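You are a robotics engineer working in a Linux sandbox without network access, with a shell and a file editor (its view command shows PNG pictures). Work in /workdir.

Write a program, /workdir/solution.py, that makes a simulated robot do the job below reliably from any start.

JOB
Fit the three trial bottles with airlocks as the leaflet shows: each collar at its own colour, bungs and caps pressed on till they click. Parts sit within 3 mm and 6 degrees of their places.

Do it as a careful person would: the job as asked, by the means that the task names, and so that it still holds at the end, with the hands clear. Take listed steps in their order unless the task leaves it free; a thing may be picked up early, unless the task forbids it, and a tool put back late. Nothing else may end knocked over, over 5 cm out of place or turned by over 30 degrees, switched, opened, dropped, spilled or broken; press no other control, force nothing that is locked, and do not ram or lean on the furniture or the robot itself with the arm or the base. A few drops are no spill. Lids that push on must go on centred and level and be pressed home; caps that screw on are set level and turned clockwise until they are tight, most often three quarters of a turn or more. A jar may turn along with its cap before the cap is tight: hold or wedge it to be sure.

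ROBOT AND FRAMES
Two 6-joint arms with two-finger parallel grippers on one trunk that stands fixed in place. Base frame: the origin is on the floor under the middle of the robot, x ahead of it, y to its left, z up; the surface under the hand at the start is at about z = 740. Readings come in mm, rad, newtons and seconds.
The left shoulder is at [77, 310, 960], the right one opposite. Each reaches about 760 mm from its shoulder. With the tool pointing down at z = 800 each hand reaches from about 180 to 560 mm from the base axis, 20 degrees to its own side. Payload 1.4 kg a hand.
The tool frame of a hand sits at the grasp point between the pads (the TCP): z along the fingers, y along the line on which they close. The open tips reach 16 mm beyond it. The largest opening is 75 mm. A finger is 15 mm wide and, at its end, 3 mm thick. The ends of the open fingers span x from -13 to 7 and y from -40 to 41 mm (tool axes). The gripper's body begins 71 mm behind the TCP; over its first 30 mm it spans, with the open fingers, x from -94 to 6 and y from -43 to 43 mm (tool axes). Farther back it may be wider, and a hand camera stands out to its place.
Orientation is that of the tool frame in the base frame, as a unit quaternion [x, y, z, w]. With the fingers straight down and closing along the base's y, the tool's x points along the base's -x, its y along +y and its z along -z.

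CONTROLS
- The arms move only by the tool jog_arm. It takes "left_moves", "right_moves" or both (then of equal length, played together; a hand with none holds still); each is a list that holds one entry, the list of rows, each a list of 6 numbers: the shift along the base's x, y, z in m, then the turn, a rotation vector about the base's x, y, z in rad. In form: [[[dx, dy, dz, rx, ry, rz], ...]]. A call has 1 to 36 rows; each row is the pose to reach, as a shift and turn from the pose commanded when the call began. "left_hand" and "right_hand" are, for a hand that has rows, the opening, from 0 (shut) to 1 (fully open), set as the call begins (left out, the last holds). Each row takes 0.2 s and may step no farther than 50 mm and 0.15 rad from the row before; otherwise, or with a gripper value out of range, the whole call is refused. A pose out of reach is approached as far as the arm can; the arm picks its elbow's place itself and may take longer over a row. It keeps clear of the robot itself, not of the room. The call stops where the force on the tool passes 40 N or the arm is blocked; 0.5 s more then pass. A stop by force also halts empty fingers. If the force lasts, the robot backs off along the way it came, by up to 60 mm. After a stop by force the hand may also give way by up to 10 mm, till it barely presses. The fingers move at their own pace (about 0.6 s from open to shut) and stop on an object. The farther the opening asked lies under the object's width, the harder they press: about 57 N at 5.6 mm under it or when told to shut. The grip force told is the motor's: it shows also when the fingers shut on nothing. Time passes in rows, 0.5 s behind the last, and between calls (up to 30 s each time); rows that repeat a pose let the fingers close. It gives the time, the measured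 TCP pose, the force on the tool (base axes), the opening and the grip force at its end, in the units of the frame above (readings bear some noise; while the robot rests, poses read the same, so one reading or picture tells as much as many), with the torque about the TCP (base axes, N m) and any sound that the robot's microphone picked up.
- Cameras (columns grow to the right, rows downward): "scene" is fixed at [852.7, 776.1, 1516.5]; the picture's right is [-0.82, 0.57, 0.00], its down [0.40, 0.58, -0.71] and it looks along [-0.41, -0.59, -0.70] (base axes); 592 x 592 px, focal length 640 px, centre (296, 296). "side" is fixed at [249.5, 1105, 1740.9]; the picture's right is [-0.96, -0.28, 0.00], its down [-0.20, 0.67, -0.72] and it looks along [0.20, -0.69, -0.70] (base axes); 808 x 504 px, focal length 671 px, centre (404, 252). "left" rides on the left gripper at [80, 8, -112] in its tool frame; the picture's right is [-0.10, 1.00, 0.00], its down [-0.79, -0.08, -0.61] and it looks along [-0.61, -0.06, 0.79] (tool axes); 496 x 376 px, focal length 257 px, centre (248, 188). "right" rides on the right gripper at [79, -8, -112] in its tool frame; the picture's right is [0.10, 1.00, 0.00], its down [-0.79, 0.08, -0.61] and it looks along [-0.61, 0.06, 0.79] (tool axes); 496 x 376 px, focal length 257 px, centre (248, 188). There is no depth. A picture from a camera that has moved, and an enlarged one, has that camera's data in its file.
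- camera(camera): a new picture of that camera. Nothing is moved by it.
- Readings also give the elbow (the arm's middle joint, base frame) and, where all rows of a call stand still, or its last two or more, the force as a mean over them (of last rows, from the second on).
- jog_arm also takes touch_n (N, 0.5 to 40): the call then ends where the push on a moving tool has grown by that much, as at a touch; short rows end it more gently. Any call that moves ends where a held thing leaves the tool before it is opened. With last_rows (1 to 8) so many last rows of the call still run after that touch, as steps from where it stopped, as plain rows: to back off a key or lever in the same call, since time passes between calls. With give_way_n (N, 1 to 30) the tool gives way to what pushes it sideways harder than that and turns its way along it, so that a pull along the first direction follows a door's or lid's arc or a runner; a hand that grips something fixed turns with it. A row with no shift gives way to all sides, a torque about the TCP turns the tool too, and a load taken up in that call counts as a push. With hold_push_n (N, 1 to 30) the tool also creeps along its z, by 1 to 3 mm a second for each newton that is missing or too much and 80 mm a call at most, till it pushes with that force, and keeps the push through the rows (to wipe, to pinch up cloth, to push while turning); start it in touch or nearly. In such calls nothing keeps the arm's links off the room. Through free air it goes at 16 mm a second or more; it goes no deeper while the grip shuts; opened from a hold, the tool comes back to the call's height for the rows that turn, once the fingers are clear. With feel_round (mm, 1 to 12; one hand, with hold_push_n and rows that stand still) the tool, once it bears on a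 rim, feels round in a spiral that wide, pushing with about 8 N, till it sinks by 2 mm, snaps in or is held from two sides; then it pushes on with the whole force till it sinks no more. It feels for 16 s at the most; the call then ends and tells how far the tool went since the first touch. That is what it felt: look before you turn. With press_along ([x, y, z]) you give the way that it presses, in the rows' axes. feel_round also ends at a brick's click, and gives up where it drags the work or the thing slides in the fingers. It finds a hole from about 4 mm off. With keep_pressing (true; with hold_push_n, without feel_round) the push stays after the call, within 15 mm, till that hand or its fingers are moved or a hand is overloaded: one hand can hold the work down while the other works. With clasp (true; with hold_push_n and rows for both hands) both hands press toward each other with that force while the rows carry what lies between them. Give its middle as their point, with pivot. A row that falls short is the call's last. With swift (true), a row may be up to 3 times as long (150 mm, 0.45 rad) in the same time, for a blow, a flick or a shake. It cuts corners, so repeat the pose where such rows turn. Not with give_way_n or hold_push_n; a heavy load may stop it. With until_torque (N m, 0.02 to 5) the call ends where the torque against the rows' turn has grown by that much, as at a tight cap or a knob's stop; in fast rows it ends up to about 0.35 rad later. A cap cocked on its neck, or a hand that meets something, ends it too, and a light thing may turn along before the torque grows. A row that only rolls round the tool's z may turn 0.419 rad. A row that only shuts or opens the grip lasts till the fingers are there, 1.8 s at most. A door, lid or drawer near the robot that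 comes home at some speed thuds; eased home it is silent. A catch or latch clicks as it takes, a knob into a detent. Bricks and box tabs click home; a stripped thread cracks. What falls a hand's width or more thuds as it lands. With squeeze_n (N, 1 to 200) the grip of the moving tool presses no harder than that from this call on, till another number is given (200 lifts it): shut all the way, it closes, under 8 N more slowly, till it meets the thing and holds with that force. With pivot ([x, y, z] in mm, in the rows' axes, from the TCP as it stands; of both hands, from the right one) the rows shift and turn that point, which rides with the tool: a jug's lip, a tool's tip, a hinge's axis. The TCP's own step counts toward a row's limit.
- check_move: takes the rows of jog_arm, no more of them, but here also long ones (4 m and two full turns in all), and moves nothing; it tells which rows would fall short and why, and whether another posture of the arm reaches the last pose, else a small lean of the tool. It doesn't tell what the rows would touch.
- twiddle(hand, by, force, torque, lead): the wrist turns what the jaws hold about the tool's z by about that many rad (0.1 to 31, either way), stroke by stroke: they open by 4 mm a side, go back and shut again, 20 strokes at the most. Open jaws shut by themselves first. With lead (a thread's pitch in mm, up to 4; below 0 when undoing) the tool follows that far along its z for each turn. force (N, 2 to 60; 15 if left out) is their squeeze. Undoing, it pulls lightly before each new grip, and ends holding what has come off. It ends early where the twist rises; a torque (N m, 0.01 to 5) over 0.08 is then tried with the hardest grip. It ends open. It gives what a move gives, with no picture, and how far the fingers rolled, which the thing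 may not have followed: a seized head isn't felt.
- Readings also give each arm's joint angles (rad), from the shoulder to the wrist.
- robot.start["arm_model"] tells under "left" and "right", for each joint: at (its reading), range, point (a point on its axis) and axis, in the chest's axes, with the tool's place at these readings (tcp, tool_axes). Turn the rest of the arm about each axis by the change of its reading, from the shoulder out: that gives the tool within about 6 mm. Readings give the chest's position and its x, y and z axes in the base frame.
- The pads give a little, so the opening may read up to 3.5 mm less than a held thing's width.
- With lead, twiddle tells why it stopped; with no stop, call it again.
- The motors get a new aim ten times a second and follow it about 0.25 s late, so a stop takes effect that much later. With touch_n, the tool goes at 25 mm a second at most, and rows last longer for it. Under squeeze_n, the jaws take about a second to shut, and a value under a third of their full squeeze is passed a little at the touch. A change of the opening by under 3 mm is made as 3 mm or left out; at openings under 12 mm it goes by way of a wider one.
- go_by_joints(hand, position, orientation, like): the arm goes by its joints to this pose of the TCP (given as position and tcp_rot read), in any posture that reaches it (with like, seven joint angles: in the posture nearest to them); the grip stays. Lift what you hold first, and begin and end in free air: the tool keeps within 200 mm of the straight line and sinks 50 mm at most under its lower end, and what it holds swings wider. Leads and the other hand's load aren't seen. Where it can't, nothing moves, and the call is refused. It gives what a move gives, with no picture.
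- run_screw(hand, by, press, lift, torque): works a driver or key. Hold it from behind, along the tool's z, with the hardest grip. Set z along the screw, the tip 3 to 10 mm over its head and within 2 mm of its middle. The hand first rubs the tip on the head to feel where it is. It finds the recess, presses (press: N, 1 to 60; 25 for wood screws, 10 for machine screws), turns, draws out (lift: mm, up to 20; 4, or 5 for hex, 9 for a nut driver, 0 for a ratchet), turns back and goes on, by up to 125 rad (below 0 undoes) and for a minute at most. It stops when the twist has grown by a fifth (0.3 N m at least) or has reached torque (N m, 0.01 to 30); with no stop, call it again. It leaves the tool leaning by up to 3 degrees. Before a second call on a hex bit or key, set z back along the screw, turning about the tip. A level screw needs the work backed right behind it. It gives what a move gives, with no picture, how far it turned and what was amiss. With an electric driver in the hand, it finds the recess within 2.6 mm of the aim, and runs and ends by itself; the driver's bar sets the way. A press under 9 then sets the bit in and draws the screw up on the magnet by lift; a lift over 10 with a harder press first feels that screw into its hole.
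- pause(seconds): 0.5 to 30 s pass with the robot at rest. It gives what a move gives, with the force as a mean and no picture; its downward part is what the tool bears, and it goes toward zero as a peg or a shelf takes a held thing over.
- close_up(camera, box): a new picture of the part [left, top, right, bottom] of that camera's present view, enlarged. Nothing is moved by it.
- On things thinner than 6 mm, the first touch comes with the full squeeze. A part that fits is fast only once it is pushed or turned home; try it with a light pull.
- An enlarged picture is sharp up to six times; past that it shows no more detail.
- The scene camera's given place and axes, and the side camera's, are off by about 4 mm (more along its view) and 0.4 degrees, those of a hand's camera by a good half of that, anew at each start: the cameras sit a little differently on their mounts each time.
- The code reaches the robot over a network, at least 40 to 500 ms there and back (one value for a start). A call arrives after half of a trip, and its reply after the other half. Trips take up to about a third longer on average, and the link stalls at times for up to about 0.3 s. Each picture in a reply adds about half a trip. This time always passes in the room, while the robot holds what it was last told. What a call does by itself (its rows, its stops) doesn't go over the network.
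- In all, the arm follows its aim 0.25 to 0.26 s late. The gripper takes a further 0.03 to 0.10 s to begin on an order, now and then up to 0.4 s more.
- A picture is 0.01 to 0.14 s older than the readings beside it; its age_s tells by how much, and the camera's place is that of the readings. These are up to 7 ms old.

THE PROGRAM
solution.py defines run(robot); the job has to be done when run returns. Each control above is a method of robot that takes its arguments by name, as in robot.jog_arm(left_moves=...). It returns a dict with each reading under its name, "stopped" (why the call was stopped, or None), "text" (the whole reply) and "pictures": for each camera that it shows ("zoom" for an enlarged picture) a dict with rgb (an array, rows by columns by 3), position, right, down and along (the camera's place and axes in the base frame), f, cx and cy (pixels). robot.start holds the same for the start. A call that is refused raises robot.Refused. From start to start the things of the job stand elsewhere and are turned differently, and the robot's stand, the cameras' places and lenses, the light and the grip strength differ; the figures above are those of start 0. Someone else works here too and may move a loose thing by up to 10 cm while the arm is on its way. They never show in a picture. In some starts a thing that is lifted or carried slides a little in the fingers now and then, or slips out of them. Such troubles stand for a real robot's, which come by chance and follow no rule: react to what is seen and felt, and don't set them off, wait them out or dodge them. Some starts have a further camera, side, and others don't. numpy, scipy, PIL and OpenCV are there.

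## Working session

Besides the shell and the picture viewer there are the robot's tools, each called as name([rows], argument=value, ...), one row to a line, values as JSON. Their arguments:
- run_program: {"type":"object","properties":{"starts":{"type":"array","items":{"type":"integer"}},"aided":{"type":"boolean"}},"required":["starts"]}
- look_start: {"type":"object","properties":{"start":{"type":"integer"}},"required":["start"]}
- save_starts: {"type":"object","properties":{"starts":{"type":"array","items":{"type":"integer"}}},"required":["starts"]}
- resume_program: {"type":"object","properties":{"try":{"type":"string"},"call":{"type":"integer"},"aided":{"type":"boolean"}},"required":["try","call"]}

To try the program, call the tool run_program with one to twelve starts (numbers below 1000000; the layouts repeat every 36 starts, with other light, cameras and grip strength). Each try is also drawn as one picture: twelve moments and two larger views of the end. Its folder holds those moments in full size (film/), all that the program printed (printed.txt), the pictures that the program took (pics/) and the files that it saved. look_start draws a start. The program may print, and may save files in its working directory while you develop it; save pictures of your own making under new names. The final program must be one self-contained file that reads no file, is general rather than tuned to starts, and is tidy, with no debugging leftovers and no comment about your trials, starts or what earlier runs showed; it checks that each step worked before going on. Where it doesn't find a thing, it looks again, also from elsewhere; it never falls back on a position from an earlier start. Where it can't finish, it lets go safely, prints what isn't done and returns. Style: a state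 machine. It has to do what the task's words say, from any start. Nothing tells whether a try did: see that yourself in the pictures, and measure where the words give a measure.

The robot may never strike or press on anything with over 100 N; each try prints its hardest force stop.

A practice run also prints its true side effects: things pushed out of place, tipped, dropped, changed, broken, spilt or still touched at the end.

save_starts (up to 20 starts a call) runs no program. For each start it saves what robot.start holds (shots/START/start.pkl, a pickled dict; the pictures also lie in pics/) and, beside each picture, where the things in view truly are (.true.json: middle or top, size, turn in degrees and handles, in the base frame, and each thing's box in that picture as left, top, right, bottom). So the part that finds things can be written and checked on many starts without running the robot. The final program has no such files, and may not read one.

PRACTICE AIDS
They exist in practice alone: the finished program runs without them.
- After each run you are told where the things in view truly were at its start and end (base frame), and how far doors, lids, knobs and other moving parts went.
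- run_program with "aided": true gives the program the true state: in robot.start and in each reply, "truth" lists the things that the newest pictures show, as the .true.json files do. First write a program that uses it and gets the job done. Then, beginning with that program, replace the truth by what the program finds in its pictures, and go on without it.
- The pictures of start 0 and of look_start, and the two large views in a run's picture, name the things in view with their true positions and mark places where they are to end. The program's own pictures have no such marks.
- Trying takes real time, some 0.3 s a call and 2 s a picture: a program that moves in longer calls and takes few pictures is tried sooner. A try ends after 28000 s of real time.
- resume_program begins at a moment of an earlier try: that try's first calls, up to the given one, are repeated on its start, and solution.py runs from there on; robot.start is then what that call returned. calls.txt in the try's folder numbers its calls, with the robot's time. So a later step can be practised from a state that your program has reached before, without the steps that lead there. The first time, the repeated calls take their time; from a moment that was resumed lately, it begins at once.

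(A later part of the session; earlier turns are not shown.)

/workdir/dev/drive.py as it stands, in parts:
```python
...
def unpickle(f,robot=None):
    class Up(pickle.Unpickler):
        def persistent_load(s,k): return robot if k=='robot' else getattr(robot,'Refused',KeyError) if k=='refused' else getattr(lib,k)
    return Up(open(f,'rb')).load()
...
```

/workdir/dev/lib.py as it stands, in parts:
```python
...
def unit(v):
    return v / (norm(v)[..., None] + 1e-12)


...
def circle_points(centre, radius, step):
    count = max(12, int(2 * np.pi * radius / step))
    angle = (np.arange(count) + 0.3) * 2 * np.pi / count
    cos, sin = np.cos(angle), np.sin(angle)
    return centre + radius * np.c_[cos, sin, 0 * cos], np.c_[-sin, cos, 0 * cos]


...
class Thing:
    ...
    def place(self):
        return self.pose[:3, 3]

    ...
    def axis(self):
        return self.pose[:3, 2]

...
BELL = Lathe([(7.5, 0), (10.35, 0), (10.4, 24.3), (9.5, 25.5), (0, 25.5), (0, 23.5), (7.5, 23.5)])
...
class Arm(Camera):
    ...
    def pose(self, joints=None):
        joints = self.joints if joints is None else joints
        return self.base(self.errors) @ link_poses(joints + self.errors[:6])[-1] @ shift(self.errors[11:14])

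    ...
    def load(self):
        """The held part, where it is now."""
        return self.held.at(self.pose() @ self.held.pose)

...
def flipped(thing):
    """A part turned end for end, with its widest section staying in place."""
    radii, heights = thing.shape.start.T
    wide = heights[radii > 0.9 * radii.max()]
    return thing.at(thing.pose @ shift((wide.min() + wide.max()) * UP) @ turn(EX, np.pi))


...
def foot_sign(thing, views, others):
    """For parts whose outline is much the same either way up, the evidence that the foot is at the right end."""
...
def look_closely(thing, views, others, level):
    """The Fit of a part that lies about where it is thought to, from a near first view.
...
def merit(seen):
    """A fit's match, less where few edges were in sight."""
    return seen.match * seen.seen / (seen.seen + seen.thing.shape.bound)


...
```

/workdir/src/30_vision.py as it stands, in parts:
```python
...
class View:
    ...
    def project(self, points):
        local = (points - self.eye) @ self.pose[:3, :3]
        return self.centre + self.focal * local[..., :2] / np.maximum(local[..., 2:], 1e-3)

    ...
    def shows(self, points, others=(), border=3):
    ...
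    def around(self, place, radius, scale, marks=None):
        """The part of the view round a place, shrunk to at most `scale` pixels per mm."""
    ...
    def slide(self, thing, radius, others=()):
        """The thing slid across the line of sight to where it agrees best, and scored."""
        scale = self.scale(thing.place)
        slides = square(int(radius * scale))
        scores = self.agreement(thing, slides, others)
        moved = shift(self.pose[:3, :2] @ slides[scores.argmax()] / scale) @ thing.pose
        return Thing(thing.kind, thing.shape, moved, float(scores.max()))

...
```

```bash
cd /workdir; cat src/70_rig.py
```

```text
# ---------------------------------------------------------------------------------------------
# The two arms and the scene camera, working together
# ---------------------------------------------------------------------------------------------

class Rig:
    """Moves the arms about among the things on the bench, and takes pictures of them."""

    def __init__(self, robot, bench):
        self.bench = bench
        self.arms = [Arm(robot, "left"), Arm(robot, "right")]
        self.scene, self.watcher = Camera(robot, "scene"), None

    def other(self, arm):
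        return self.arms[arm is self.arms[0]]

    def space(self, arm):
        return Space(arm, self.bench.obstacles() + [self.other(arm).bulk()])

    def move(self, arm, joints):
        """Take an arm to these joint angles by a free way."""
        for _ in range(2):
            space = self.space(arm)
            way = space.path(arm.joints, joints, 20) or space.path(arm.joints, joints, 9)
            if way is None:
                raise Hitch(f"the {arm.name} arm has no free way")
            if arm.go(way):
                return
        raise Hitch(f"the {arm.name} arm was stopped on its way")

    def bring(self, arm, pose):
        """Take an arm's tool to a pose by a free way, with the other arm parked."""
        self.park(self.other(arm))
        self.move(arm, arm.solve(pose)[0])

    def withdraw(self, arm):
        """Draw a hand away from whatever it is near, by the straight way that gains most room."""
        space, pose = self.space(arm), arm.pose()
        if space.gaps(arm.joints[None])[0] < 15 or arm.adrift:
            back = -pose[:3, 2]
            ways = np.array([shift(np.outer((10, 25, 40), way)) @ pose for way in (back, UP, unit(back + UP))])
            joints, room = arm.solve(ways)
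            merits = [space.gaps(way).sum() for way in joints] - 1000 * (room.min(1) < 0)
            arm.glide(ways[merits.argmax(), -1], 8)

    def lower(self, arm):
        """Lower a hand till it, or what it holds, is about to touch something."""
        poses = shift(-np.arange(0, 450, 3)[:, None] * UP) @ arm.pose()
        free = np.cumprod(self.space(arm).gaps(arm.solve(poses)[0]) > 1)
        arm.glide(poses[max(free.sum() - 1, 0)], 8)

    def park(self, arm):
        home = np.array([arm.side * 1.0, -0.2, 1.75, 1.2, 0, 0])
        self.watcher = None
        if travel(arm.joints, home) > 30:
            self.move(arm, home)

    def screens(self, camera):
        """The parts of the robot that may stand before a camera."""
        return (self.bench.trunk + [arm.bulk() for arm in self.arms if arm is not camera]
                + [finger for arm in self.arms for finger in arm.fingers()])

    def shoot(self, camera, points=None, border=0.0):
        """A view of these points (or the whole picture); None if they are out of its sight."""
        window = None if points is None else camera.window(points, border)
        if window is None and points is not None:
            return None
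        view = camera.take(window)
        view.doubt, view.screens = 4.0 if camera is self.scene else 4.5, self.screens(camera)
        return view

    def views(self, arm, points, border):
        """A hand's view of these points, which sets the frame, and those of other cameras that see them."""
        own = self.shoot(arm, points, border)
        if own is None:
            raise Hitch(f"the work is out of the {arm.name} hand's sight")
        own.doubt = 0.05
        cameras = [camera for camera in (self.watcher,) if camera not in (None, arm)]
        if self.scene.present().shows(points, self.screens(self.scene)).mean() > (0.6 if cameras else 0.2):
            cameras.append(self.scene)
        others = [self.shoot(camera, points, border + 6) for camera in cameras]
        return [own] + [view for view in others if view is not None]

    def watch(self, arm, points):
        """Bring the other hand to where it sees these points across this hand's line of sight."""
        watcher, sight = self.other(arm), unit(points.mean(0) - arm.present().eye)
        backed = arm.bulk(arm.solve(arm.pose() @ shift(-50 * UP))[0])
        space = Space(watcher, self.bench.obstacles() + [arm.bulk(), backed])
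        joints, shown, _ = space.viewpoints(points, (190, 240, 300, 380), np.array([35, 50, 62, 74, 84]) * DEG, 42)
        rays = points.mean(0) - (watcher.pose(joints) @ watcher.mount)[:, :3, 3]
        lever = np.cross(unit(rays), sight)[:, 2] if abs(sight[2]) < 0.8 else norm(np.cross(unit(rays), sight))
        merits = 2 * shown + 1.5 * abs(lever) - norm(rays) / 600 - travel(watcher.joints, joints) / 4000
        merits += space.gaps(joints, 45.0) / 60
        for best in np.argsort(-merits)[:3]:
            way = self.space(watcher).path(watcher.joints, joints[best], 25)
            if shown[best] > 0.5 and way is not None and watcher.go(way):
                self.watcher = watcher
                return

    def sight_stand(self, camera, lean):
        """Fit the stand in a new picture, sought afresh if the camera may lean; or (None, None)."""
        stand = self.bench.stand
        view = self.shoot(camera, stand.corners, 15 + 450 * lean)
        if view is None:
            return None, None
        view.doubt = 0.01
        return view, find_stand(view, None if lean else stand, lean)

    def pin_stand(self):
        """Find the stand, in the scene picture or else from a hand, and pin the world to it."""
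        tries = [(self.scene, None)] + [(arm, x) for x in (380, 520) for arm in self.arms]
        for camera, x in tries:
            if x is not None:
                self.face(camera, grid((x - 100, x + 100), (50, 300), [TABLE_TOP]))
            view = self.shoot(camera)
            seen = find_stand(view, None, 0 if x is None else 6 * DEG)
            if seen is not None:
                self.bench.stand = on_table(seen.thing, view)
                return
            if x is not None:
                self.park(camera)
        raise Hitch("the stand was not found")

    def calibrate_scene(self):
        view, seen = self.sight_stand(self.scene, 0.0)
        if seen is not None:
            self.scene.learn(view, seen, self.bench.stand)

    def calibrate(self, arm):
        """Learn an arm's errors by looking at the stand from postures far apart."""
        joints, shown, _ = self.space(arm).viewpoints(
            self.bench.stand.corners * [1, 1, 0] + (TABLE_TOP + 32) * UP,
            (250, 330, 410, 500), np.array([10, 25, 40, 52, 62]) * DEG)
        usable, merit = shown >= min(0.5, shown.max()), 8 * shown - travel(arm.joints, joints) / 300
        nearest = np.full(len(joints), np.inf)
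        for _ in range(11):
            chosen = joints[merit.argmax()]
            nearest = np.minimum(nearest, norm((joints - chosen) * [1, 1, 1, 1, 1.3, 0.6]))
            merit = nearest * (usable + 0.01)
            try:
                self.move(arm, chosen)
            except Hitch:
                continue
            if arm.mount is arm.told_mount and not arm.check_mount():
                continue
            known = len(arm.sightings)
            view, seen = self.sight_stand(arm, (6 if known == 0 else 3 if known < 3 else 0) * DEG)
            if seen is not None:
                arm.learn(view, seen, self.bench.stand)
            if len(arm.sightings) >= 7:
                break
        if len(arm.sightings) < 3:
            raise Hitch(f"the {arm.name} hand could not see the stand")

    def face(self, arm, points, distances=(340, 400, 460, 540), anew=False):
        """Bring a hand's camera to where it shows these points best: from above, or anew from any side."""
        joints, shown, slant = self.space(arm).viewpoints(points, distances, np.array([5, 15, 25, 35, 45]) * DEG)
        if not len(joints):
            raise Hitch(f"the {arm.name} hand has no place to look from")
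        sides = unit((arm.pose(joints) @ arm.mount)[:, :3, 3] - points.mean(0))
        liked = 0.6 * anew * turn(UP, RANDOM.uniform(0, 2 * np.pi))[:3, 0]
        self.move(arm, joints[np.argmax(shown - 0.35 * slant + sides @ liked - travel(arm.joints, joints) / 8000)])

    def sweep(self, arm, anew):
        """Pictures of an arm's side of the table, strip by strip."""
        middle, views = (470 if arm.side > 0 else -110) - anew * arm.side * RANDOM.uniform(0, 110), []
        for x in (290, 470, 650):
            tiles = [grid((x - 90, x + 90), (y - 95, y + 95), [TABLE_TOP + 45])
                     for y in middle + np.array([-190, 0, 190])]
            try:
                self.face(arm, np.vstack(tiles), anew=anew)
            except Hitch:
                continue
            views += [self.shoot(arm, tile, 20) for tile in tiles] + [self.shoot(arm)]
        self.park(arm)
        return [view for view in views if view is not None]

    def overview(self):
        """Pictures of the table from the scene camera."""
        views = [self.shoot(self.scene, grid((x - 140, x + 140), (y - 180, y + 180), [TABLE_TOP + 20]))
                 for x in (330, 600) for y in (-160, 190, 540)] + [self.shoot(self.scene)]
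        return [view for view in views if view is not None]
```

View /workdir/tmp/m.jpg

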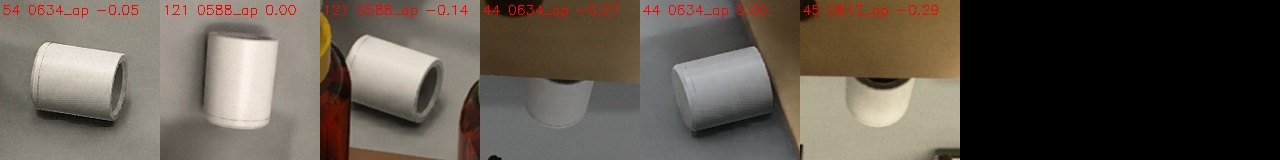

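```bash
cd /workdir; cat src/65_grasping.py
```

```text
# ---------------------------------------------------------------------------------------------
# Grips, and the routes that parts take to their seats
# ---------------------------------------------------------------------------------------------

SPINS = turn(UP, np.arange(24) * np.pi / 12)
GRIP_SLANTS = np.array([0, 12, 24, 36, 45, 54, 65, 78, 90, 105, 118, 130, 140, 148]) * DEG
FINGER_ROOM, RELEASE_ROOM, LIFT, HOVER, REGRIP_COST = 5.5, 4.0, 45.0, 16.0, 9.0
PRESS_OPENING, TIP_ROOM, NO_ROOM = 18.0, 3.8, 100.0
SUPPORTS = ("table", "board")


@dataclass
class Grips:
    """Ways to hold a part: the tool's poses in its frame, the widths gripped, how far the tool
    has to back off to be well clear of it, and a cost for holding it poorly."""
    tools: np.ndarray
    widths: np.ndarray
    backs: np.ndarray
    costs: np.ndarray

    def __getitem__(self, index):
        return Grips(*(column[index] for column in vars(self).values()))

    @staticmethod
    def joined(sets):
        return Grips(*map(np.concatenate, zip(*(vars(grips).values() for grips in sets))))


def backing(shape, tools):
    return 50 - apply(inverse(tools), shape.corners)[..., 2].min(-1)


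def pinches(shape, settings):
    """Pinches across a part's axis. Those that don't hold it, or bring the hand against it, cost infinitely.

    Each row of settings has a band's radius and ends, then the slant, height, depth, spin and skew.
    """
    radius, low, high, slant, height, depth, spin, skew = settings.T
    tools = (turn(UP, spin) @ shift(np.outer(height - shape.height / 2, UP)) @ turn(EY, np.pi + slant)
             @ shift(-np.outer(depth, UP)) @ turn(UP, skew))
    band = (np.linspace(low, high, 80).T - shape.height / 2)[..., None] * UP
    x, _, z = np.moveaxis(apply(inverse(tools), band), -1, 0)
    contact = (high - low) * ((z < 15.7) & (z > -12) & (x < 5) & (x > 0.83 * z - 19)).mean(1)
    widths = 2 * radius / np.cos(skew) + 20 * abs(np.tan(skew))
    balls = np.vstack([FINGER_BALLS, FINGER_BALLS * [1, -1, 1, 1], np.vstack([HAND_BALLS, CAMERA_BALL]) + [0, 0, 0, 8]])
    sides = np.sign(balls[:, 1]) * (np.arange(len(balls)) < 2 * len(FINGER_BALLS))
    centres = apply(tools, balls[:, :3] + np.outer(widths / 2, sides)[..., None] * EY)
    holds = ((shape.distance(centres) - balls[:, 3]).min(1) > -0.6) & (contact >= 3.5) & (widths < OPEN - 12)
    costs = (7 * np.maximum(1 - contact / 10, 0) + 0.1 * np.maximum(depth - 9, 0) + 12 * abs(skew)
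             + 2.5 * np.maximum(depth - 12.5, 0) * np.sin(slant) ** 2 + abs(height - shape.height / 2) / 30)
    return Grips(tools, widths, backing(shape, tools), np.where(holds, costs, np.inf))


@cache
def grips_for(kind):
    """Pinches across a part's axis at all slants to it, and for short parts from end to end."""
    shape, slants = PARTS[kind].shape, np.r_[GRIP_SLANTS, -GRIP_SLANTS[1:]]
    grips = pinches(shape, np.array([(*band[:3], *setting, 0, 0) for band in PARTS[kind].bands
                                     for setting in itertools.product(slants, *band[3:])]))
    sets = [grips[np.isfinite(grips.costs)]]
    if 20 < shape.height < 66:
        tools = np.array([turn(UP, spin * 5 * DEG) @ turn(EY, np.pi / 2) @ turn(UP, roll * np.pi) @ shift(-depth * UP)
                          for spin, roll, depth in itertools.product((-1, 0, 1), (-0.5, 0.5), (6, 12))])
        sets.append(Grips(tools, np.full(12, shape.height), backing(shape, tools), np.full(12, 6.0)))
    return Grips.joined(sets)


def odd_grips(kind, judge, count=24):
    """Pinches for a part that is hard to get at: drawn at random, then bred from those that are judged best."""
    ranges = np.array([[(*band[:3], -GRIP_SLANTS[-1], band[1], band[4][0], 0, -0.5),
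                        (*band[:3], GRIP_SLANTS[-1], band[2], 14.5, np.pi / 12, 0.5)] for band in PARTS[kind].bands])
    settings = RANDOM.uniform(ranges[:, 0], ranges[:, 1], (700, *ranges[:, 0].shape)).reshape(-1, 8)
    for spread in (1, 0.7, 0.5, 0.3, 0):
        grips = pinches(PARTS[kind].shape, settings)
        holding = np.flatnonzero(np.isfinite(grips.costs))
        best = holding[np.argsort(judge(grips[holding]) + grips.costs[holding])[:count]]
        changes = spread * RANDOM.normal(0, [0, 0, 0, 0.15, 4, 1.5, 0.1, 0.15], (15, len(best), 8))
        settings = np.vstack([settings[best], *(settings[best] + changes)])
        settings[:, 5], settings[:, 7] = settings[:, 5].clip(0, 15), settings[:, 7].clip(-0.55, 0.55)
    return grips[best]


def held_grip(arm):
    """The one grip that an arm has on its part."""
    tool = inverse(arm.held.pose)
    width = max(arm.held_width + 1, arm.width)
    return Grips(tool[None], np.array([width]), np.array([backing(arm.held.shape, tool)]), np.zeros(1))


def fingertip(tool):
    """The point between the finger tips that is lowest in a pose of the tool."""
    return np.array([np.clip(-60 * tool[2, 0], -7, 6.5), 0, 16])


def tips_over_foot(part, grips):
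    """How far the finger tips stay above a part's foot with each grip."""
    tips = apply(grips.tools, [(-7, 0, 16), (6.5, 0, 16), (-22, 0, -2), (6.5, 0, -12)])
    return tips[..., 2].min(1) + part.shape.height / 2


def presses_for(shape):
    """Ways to set the finger tips on the middle of a part's top."""
    slants = np.arange(-54, 55, 6) * DEG
    tools = np.array([shift(shape.height / 2 * UP) @ tool @ shift(-fingertip(tool))
                      for tool in turn(EY, np.pi + slants)])
    wrist_levers = apply(tools, -TOOL - WRIST * UP)[:, 0]
    return Grips(tools, np.full(len(tools), PRESS_OPENING), np.full(len(tools), 40.0), abs(wrist_levers) / 9)


@dataclass
class Reach:
    """For each grip, the best tool pose at some site, its cost, and a rank that also grades those without room."""
    tools: np.ndarray
    costs: np.ndarray
    ranks: np.ndarray


def reach(arm, site, grips, obstacles, room, lift, bases=(), near=None, reserve=0.2):
    """How well an arm can hold a part at a site, back off from it, and lift it from there.

    The fingers stand `room` off the part. They may come close to the supports and the bases.
    `near` is a posture to keep to, and `reserve` the room that the joints should have left.
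    """
    tools = site @ SPINS @ grips.tools[:, None]
    tilts = np.arccos(np.clip(-tools[..., 2, 2], -1, 1))
    ranks = np.full(tilts.shape, np.inf)
    rows, columns = np.nonzero(tilts < 100 * DEG)
    rows, columns = (index[arm.solve(tools[rows, columns])[1] > 0.02] for index in (rows, columns))
    poses, backs = tools[rows, columns], grips.backs[rows, None] * UP
    joints, limits = arm.solve(np.array([poses, poses @ shift(-0.3 * backs), poses @ shift(-backs),
                                         shift(lift * UP) @ poses]))
    usable = limits.min(0) > 0.1 * reserve
    rows, columns, joints, limits = rows[usable], columns[usable], joints[:, usable], limits.min(0)[usable]
    if len(rows):
        centres, radii = arm.balls(joints, grips.widths[rows] + 2 * room)
        own = own_gap(centres, radii).min(0)
        centres, radii = centres[:, :, :-len(UPPER_ARM_BALLS)], radii[:-len(UPPER_ARM_BALLS)]
        radii = radii + np.clip(0.35 * (radii - 2), 0, 7)
        close = [thing for thing in obstacles if thing.kind in SUPPORTS or thing in bases]
        loose = [thing for thing in obstacles if thing.kind in PARTS and thing not in close]
        fixed = [thing for thing in obstacles if thing not in close + loose]
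        ground = clearance(centres[0], radii, close, 3.0)
        loose, fixed = (clearance(centres, radii, things, 9.0).min(0) for things in (loose, fixed))
        fixed = np.minimum(fixed, 0.5 * own - 2)
        cost = (2 * (tilts[rows, columns] / (45 * DEG)) ** 2 + 25 * reserve * np.maximum(1 - limits / reserve, 0) ** 2
                + 0.5 * (3 - ground) + 10 * (1 - loose / 9) ** 2 + 12 * (1 - fixed / 9) ** 2
                + abs(joints[0, :, 5]) * 0.3)
        if near is not None:
            cost += np.interp(travel(near, joints[2]), (0, 80, 1000), (0, 4, 14))
        lack = np.maximum([0.7 - ground, 0.5 - fixed, -8 - loose], 0).sum(0)
        ranks[rows, columns] = cost + (lack > 0) * (NO_ROOM + 10 * lack)
    best = np.arange(len(ranks)), ranks.argmin(1)
    return Reach(tools[best], np.where(ranks[best] < NO_ROOM, ranks[best], np.inf), ranks[best])


def reach_seat(arm, bench, job, grips, short=0.0):
    """How well an arm can fit a part with each grip, and watch it go in; it may be let go `short` of its seat."""
    part, base = PARTS[job[0]], bench.base(*job)
    site = bench.seat(*job) @ shift((part.drop + short) * UP)
    beneath = [thing for (_, colour), thing in bench.fitted.items() if colour == job[1]]
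    obstacles = [thing for thing in bench.obstacles() if not (part.drop and thing is base)]
    found = reach(arm, site, grips, obstacles, RELEASE_ROOM, part.depth - part.drop + HOVER + 15, beneath + [base],
                  reserve=0.4)
    slants = np.arccos(np.clip(-grips.tools[:, 2, 2], -1, 1))
    hidden = unit(apply(grips.tools, arm.mount[:3, 3]))[:, 2] > np.cos(21 * DEG)
    found.costs += 4 * hidden + 0.7 * (slants / (45 * DEG)) ** 2
    found.costs[abs(grips.tools[:, 2, 1]) > 0.1] = np.inf
    if job[0] in ("body", "bell"):
        room = tips_over_foot(part, grips) - (part.depth - part.drop)
        found.costs += np.where(room + short < 2, np.inf, 0.5 * np.maximum(5 - room, 0))
    return found


def reach_rest(arm, bench, site):
    """How well an arm can put its part down at a site; from a little above it, if the fingers stick out."""
    for drop in (0, 3, 6, 10, 14):
        found = reach(arm, shift(drop * UP) @ site, held_grip(arm), bench.obstacles(), RELEASE_ROOM, LIFT)
        found.costs += 2 * drop
        if np.isfinite(found.costs[0]):
            break
    return found


def rest_sites(bench, thing, tilts):
    """Poses in which a part could be put down to be gripped anew, with a cost for each."""
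    others = [other for other in bench.things() if other is not thing and other.kind != "board"]
    for spot, tilt in itertools.product(bench.free_spots(thing), tilts):
        for heading in np.arange(8 if tilt % 180 else 1) * np.pi / 4:
            there = resting(thing.kind, spot, heading, tilt * DEG)
            gap = clearance(there.corners, 0, others, 20.0)
            if gap > 9:
                yield there.pose, (20 - gap) / 4 + 3 * (tilt > 0) + 10 * (tilt > 0 and thing.kind == "cap")


@dataclass
class Route:
    """The first leg of a part's way: who takes it how, and to which seat or else which rest."""
    cost: float
    thing: Thing
    arm: Arm
    width: float
    back: float
    tool: np.ndarray
    job: tuple = None
    rest: np.ndarray = None


class Router:
    """Finds the cheapest way to a seat for parts of one kind, by way of rests if that pays.

    Grips like those of the `failed` routes cost more. A `thorough` one tries odd grips too.
    """

    def __init__(self, arms, bench, kind, failed, thorough):
        self.arms, self.bench, sets = arms, bench, [grips_for(kind)]
        for arm, thing in itertools.product(arms * thorough, bench.loose):
            if thing.kind == kind:
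                sets.append(odd_grips(kind, lambda grips: self.picks(arm, thing, grips).ranks))
        self.grips = Grips.joined(sets)
        self.dislikes = np.tile(self.grips.costs, (len(arms), 1))
        for route in failed:
            unlike = norm(self.grips.tools[:, 2, :3] - route.thing.axis @ route.tool[:3, :3]) / (20 * DEG)
            self.dislikes[arms.index(route.arm)] += 7 * np.exp(-unlike ** 2)
        self.jobs = [job for job in bench.due() if job[0] == kind]
        self.seats = np.array([[reach_seat(arm, bench, job, self.grips).costs for arm in arms]
                               for job in self.jobs])
        self.rests = None

    def survey_rests(self, thing):
        """The rests, and the cost of going on by each of them for each arm and grip."""
        obstacles = [other for other in self.bench.obstacles() if other is not thing]
        sites = list(rest_sites(self.bench, thing, PARTS[thing.kind].rests))
        there = np.array([[reach(arm, site, self.grips, obstacles, FINGER_ROOM, LIFT).costs for arm in self.arms]
                          for site, _ in sites]).reshape(-1, *self.seats.shape[1:])
        onward, extras = self.seats.min(0), REGRIP_COST + np.array([cost for _, cost in sites])
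        for _ in range(2):
            remaining = (there + self.dislikes + onward).min((1, 2), initial=np.inf)
            by_rest = 0.5 * there + (extras + remaining)[:, None, None]
            onward = np.minimum(onward, by_rest.min(0, initial=np.inf))
        self.rests = [site for site, _ in sites], by_rest

    def picks(self, arm, thing, grips, near=None):
        """How well an arm can take a loose part with each grip."""
        heading, tilt = np.arctan2(thing.axis[1], thing.axis[0]), angle_between(thing.axis, UP)
        site = leaning(thing.place, heading, tilt) @ turn(UP, -heading * (tilt < 4 * DEG))
        obstacles = [other for other in self.bench.obstacles() if other is not thing]
        return reach(arm, site, grips, obstacles, FINGER_ROOM, LIFT, near=near)

    def route(self, thing, keep=None):
        """The cheapest Route for a loose part; `keep` is an arm that already looks at it."""
        picks = [self.picks(arm, thing, self.grips, arm.joints if arm is keep else None) for arm in self.arms]
        costs = np.array([pick.costs + 5 * (keep not in (None, arm)) for pick, arm in zip(picks, self.arms)])
        costs = costs + self.dislikes
        totals = costs + self.seats
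        if totals.min() > costs.min() + REGRIP_COST + self.seats.min() + 4:
            if self.rests is None:
                self.survey_rests(thing)
            totals = np.concatenate([totals, costs + self.rests[1]])
        goal, hand, grip = np.unravel_index(totals.argmin(), totals.shape)
        raised = apply(shift(14 * UP) @ thing.pose, thing.shape.surface(8))
        covered = clearance(raised, 0, [other for other in self.bench.loose if other is not thing]) < -3
        cost = totals.min() + 30 * covered + 40 * (thing.score < PARTS[thing.kind].sure)
        route = Route(cost, thing, self.arms[hand], self.grips.widths[grip], self.grips.backs[grip],
                      picks[hand].tools[grip])
        if goal < len(self.jobs):
            route.job = self.jobs[goal]
        else:
            route.rest = self.rests[0][goal - len(self.jobs)]
        return route
```

```bash
cd /workdir/dev; cat > t_y.py <<'X'
from drive import *
import glob
for pat in ('04[0-2]_start54/ov/0634_app*bell','045_start121/ov/0588_app*bell','046_start44/ov/0634_app*bell','046_start45/ov/0812_app*bell','04[0-2]_start54/ov/0624_app*bell'):
  for f in glob.glob('/workdir/runs/'+pat+'.pkl'):
    th,F,V,O=unpickle(f);t=F[0].thing
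    T=pickle.load(open(f[:-3]+'tru','rb'))
    print(f[14:],'prior axis',th[0].axis.round(2),'fit',t.axis.round(2),[round(foot_sign(t,[v],O),2) for v in V],[(unit(v.eye-t.place)@t.axis).round(2) for v in V])
    s=look_closely(th[0],V,O,th[0].place[2]);print('   new',s.thing.axis.round(2),merit(s))
X
python3 t_y.py; grep -n "##" ../runs/046_start44/out.txt ../runs/045_start121/out.txt ../runs/04[0-2]_start54/out.txt
```

```text
041_start54/ov/0634_approach_bell.pkl prior axis [ 0.7 -0.7 -0. ] fit [-0.7  0.7  0. ] [0.0, np.float64(-0.05)] [np.float64(0.18), np.float64(0.23)]
   new [ 0.7 -0.7  0. ] 0.6677696791481581
045_start121/ov/0588_approach_bell.pkl prior axis [ 0.7 -0.7 -0. ] fit [-0.7  0.7 -0. ] [0.0, np.float64(-0.14)] [np.float64(0.16), np.float64(0.33)]
   new [ 0.7 -0.7  0. ] 0.6159998042119693
046_start44/ov/0634_approach_bell.pkl prior axis [1.  0.1 0.1] fit [1.  0.1 0. ] [np.float64(-0.27), 0.0] [np.float64(-0.82), np.float64(0.18)]
   new [-1.  -0.1 -0.1] 0.5436652243113377
046_start45/ov/0812_approach_bell.pkl prior axis [ 1.  -0.   0.1] fit [1.  0.  0.1] [np.float64(-0.29)] [np.float64(-0.87)]
   new [-1.  -0.  -0.1] 0.6088723557095795
041_start54/ov/0624_approach_bell.pkl prior axis [ 0.7 -0.7  0. ] fit [-0.7  0.7  0. ] [0.0, np.float64(-0.06)] [np.float64(0.18), np.float64(0.23)]
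   new [ 0.7 -0.7  0. ] 0.6999506755872953
../runs/046_start44/out.txt:211:## Trying again: the green collar is not where it was.
../runs/045_start121/out.txt:121:## Trying again: the green collar is not where it was.
../runs/045_start121/out.txt:441:## Trying again: the bell is not where it was.
../runs/041_start54/out.txt:225:## Trying again: the bung is not where it was.
```

```bash
cd /workdir/dev; cat > t_y.py <<'X'
from drive import *
import glob
ims=[]
for pat in ('046_start44/ov/0634_app*bell','046_start45/ov/0812_app*bell'):
  for f in glob.glob('/workdir/runs/'+pat+'.pkl'):
    th,F,V,O=unpickle(f);bell=F[0].thing;others=O
    view=V[0].around(bell.place,bell.shape.bound+25,2.5)
    seen = max((view.slide(end, 1 + 2 * view.doubt, others) for end in (bell, flipped(bell))), key=lambda end: end.score)
    end = np.sign((view.eye - seen.place) @ bell.axis)
    middle = seen.place + end * BELL.height / 2 * bell.axis
    outward, along = (vectors @ bell.pose[:3, :3].T for vectors in circle_points(np.zeros(3), 1, 0.2))
    shown, facing = view.shows(middle + 8 * outward, others), unit(view.eye - middle) @ bell.axis
    print(shown.sum(),len(shown),seen.score,seen.place-bell.place,[o.kind for o in others if o.kind=='stand'],view.shows(middle + 5 * outward, others).sum())
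    im=cv2.resize(view.rgb,None,fx=2,fy=2)
    for r,c in ((5.5,(255,0,0)),(7.5,(0,255,0)),(9,(0,0,255))):
        for u in view.project(middle+r*outward[shown]): cv2.circle(im,(int(2*u[0]),int(2*u[1])),1,c,-1)
    ims.append(cv2.resize(im,(400,400)))
cv2.imwrite('/workdir/tmp/m.jpg',np.hstack(ims)[...,::-1])
X
python3 t_y.py; grep -n "def shows" -A22 ../src/30_vision.py
```

```text
8 31 0.4564188937278528 [-0.1 -0.  -0.4] ['stand'] 0
11 31 0.5576286472044732 [0. 0. 0.] ['stand'] 8
49:    def shows(self, points, others=(), border=3):
50-        pixels = self.project(points)
51-        shown = ((pixels > border) & (pixels < self.size - border)).all(-1)
52-        shown &= (points - self.eye) @ self.pose[:3, 2] > 0
53-        for thing in itertools.chain(self.screens, others):
54-            towards = thing.place - self.eye
55-            if (norm(np.cross(unit(points - self.eye), towards)) < thing.shape.bound).any():
56-                shown &= ~thing.hides(points, self.eye)
57-        return shown
58-
59-    def outline(self, thing, step, others=()):
60-        """A thing's visible edges: their points, pixels, normals, and weights that are less where they crowd."""
61-        points, tangents = thing.edges(self.eye, step)
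62-        shown = self.shows(points, others)
63-        points, pixels = points[shown], self.project(points[shown])
64-        along = unit(self.project(points + 0.1 * tangents[shown]) - pixels)
65-        crowding = KDTree(pixels).query_ball_point(pixels, 1.3 * step * self.scale(thing.place), return_length=True)
66-        return points, pixels, along[:, ::-1] * [-1, 1], 3 / np.maximum(crowding, 3)
67-
68-    @cached_property
69-    def smooth(self):
70-        return cv2.GaussianBlur(self.rgb.astype(np.float32), (0, 0), 0.9)
71-
```

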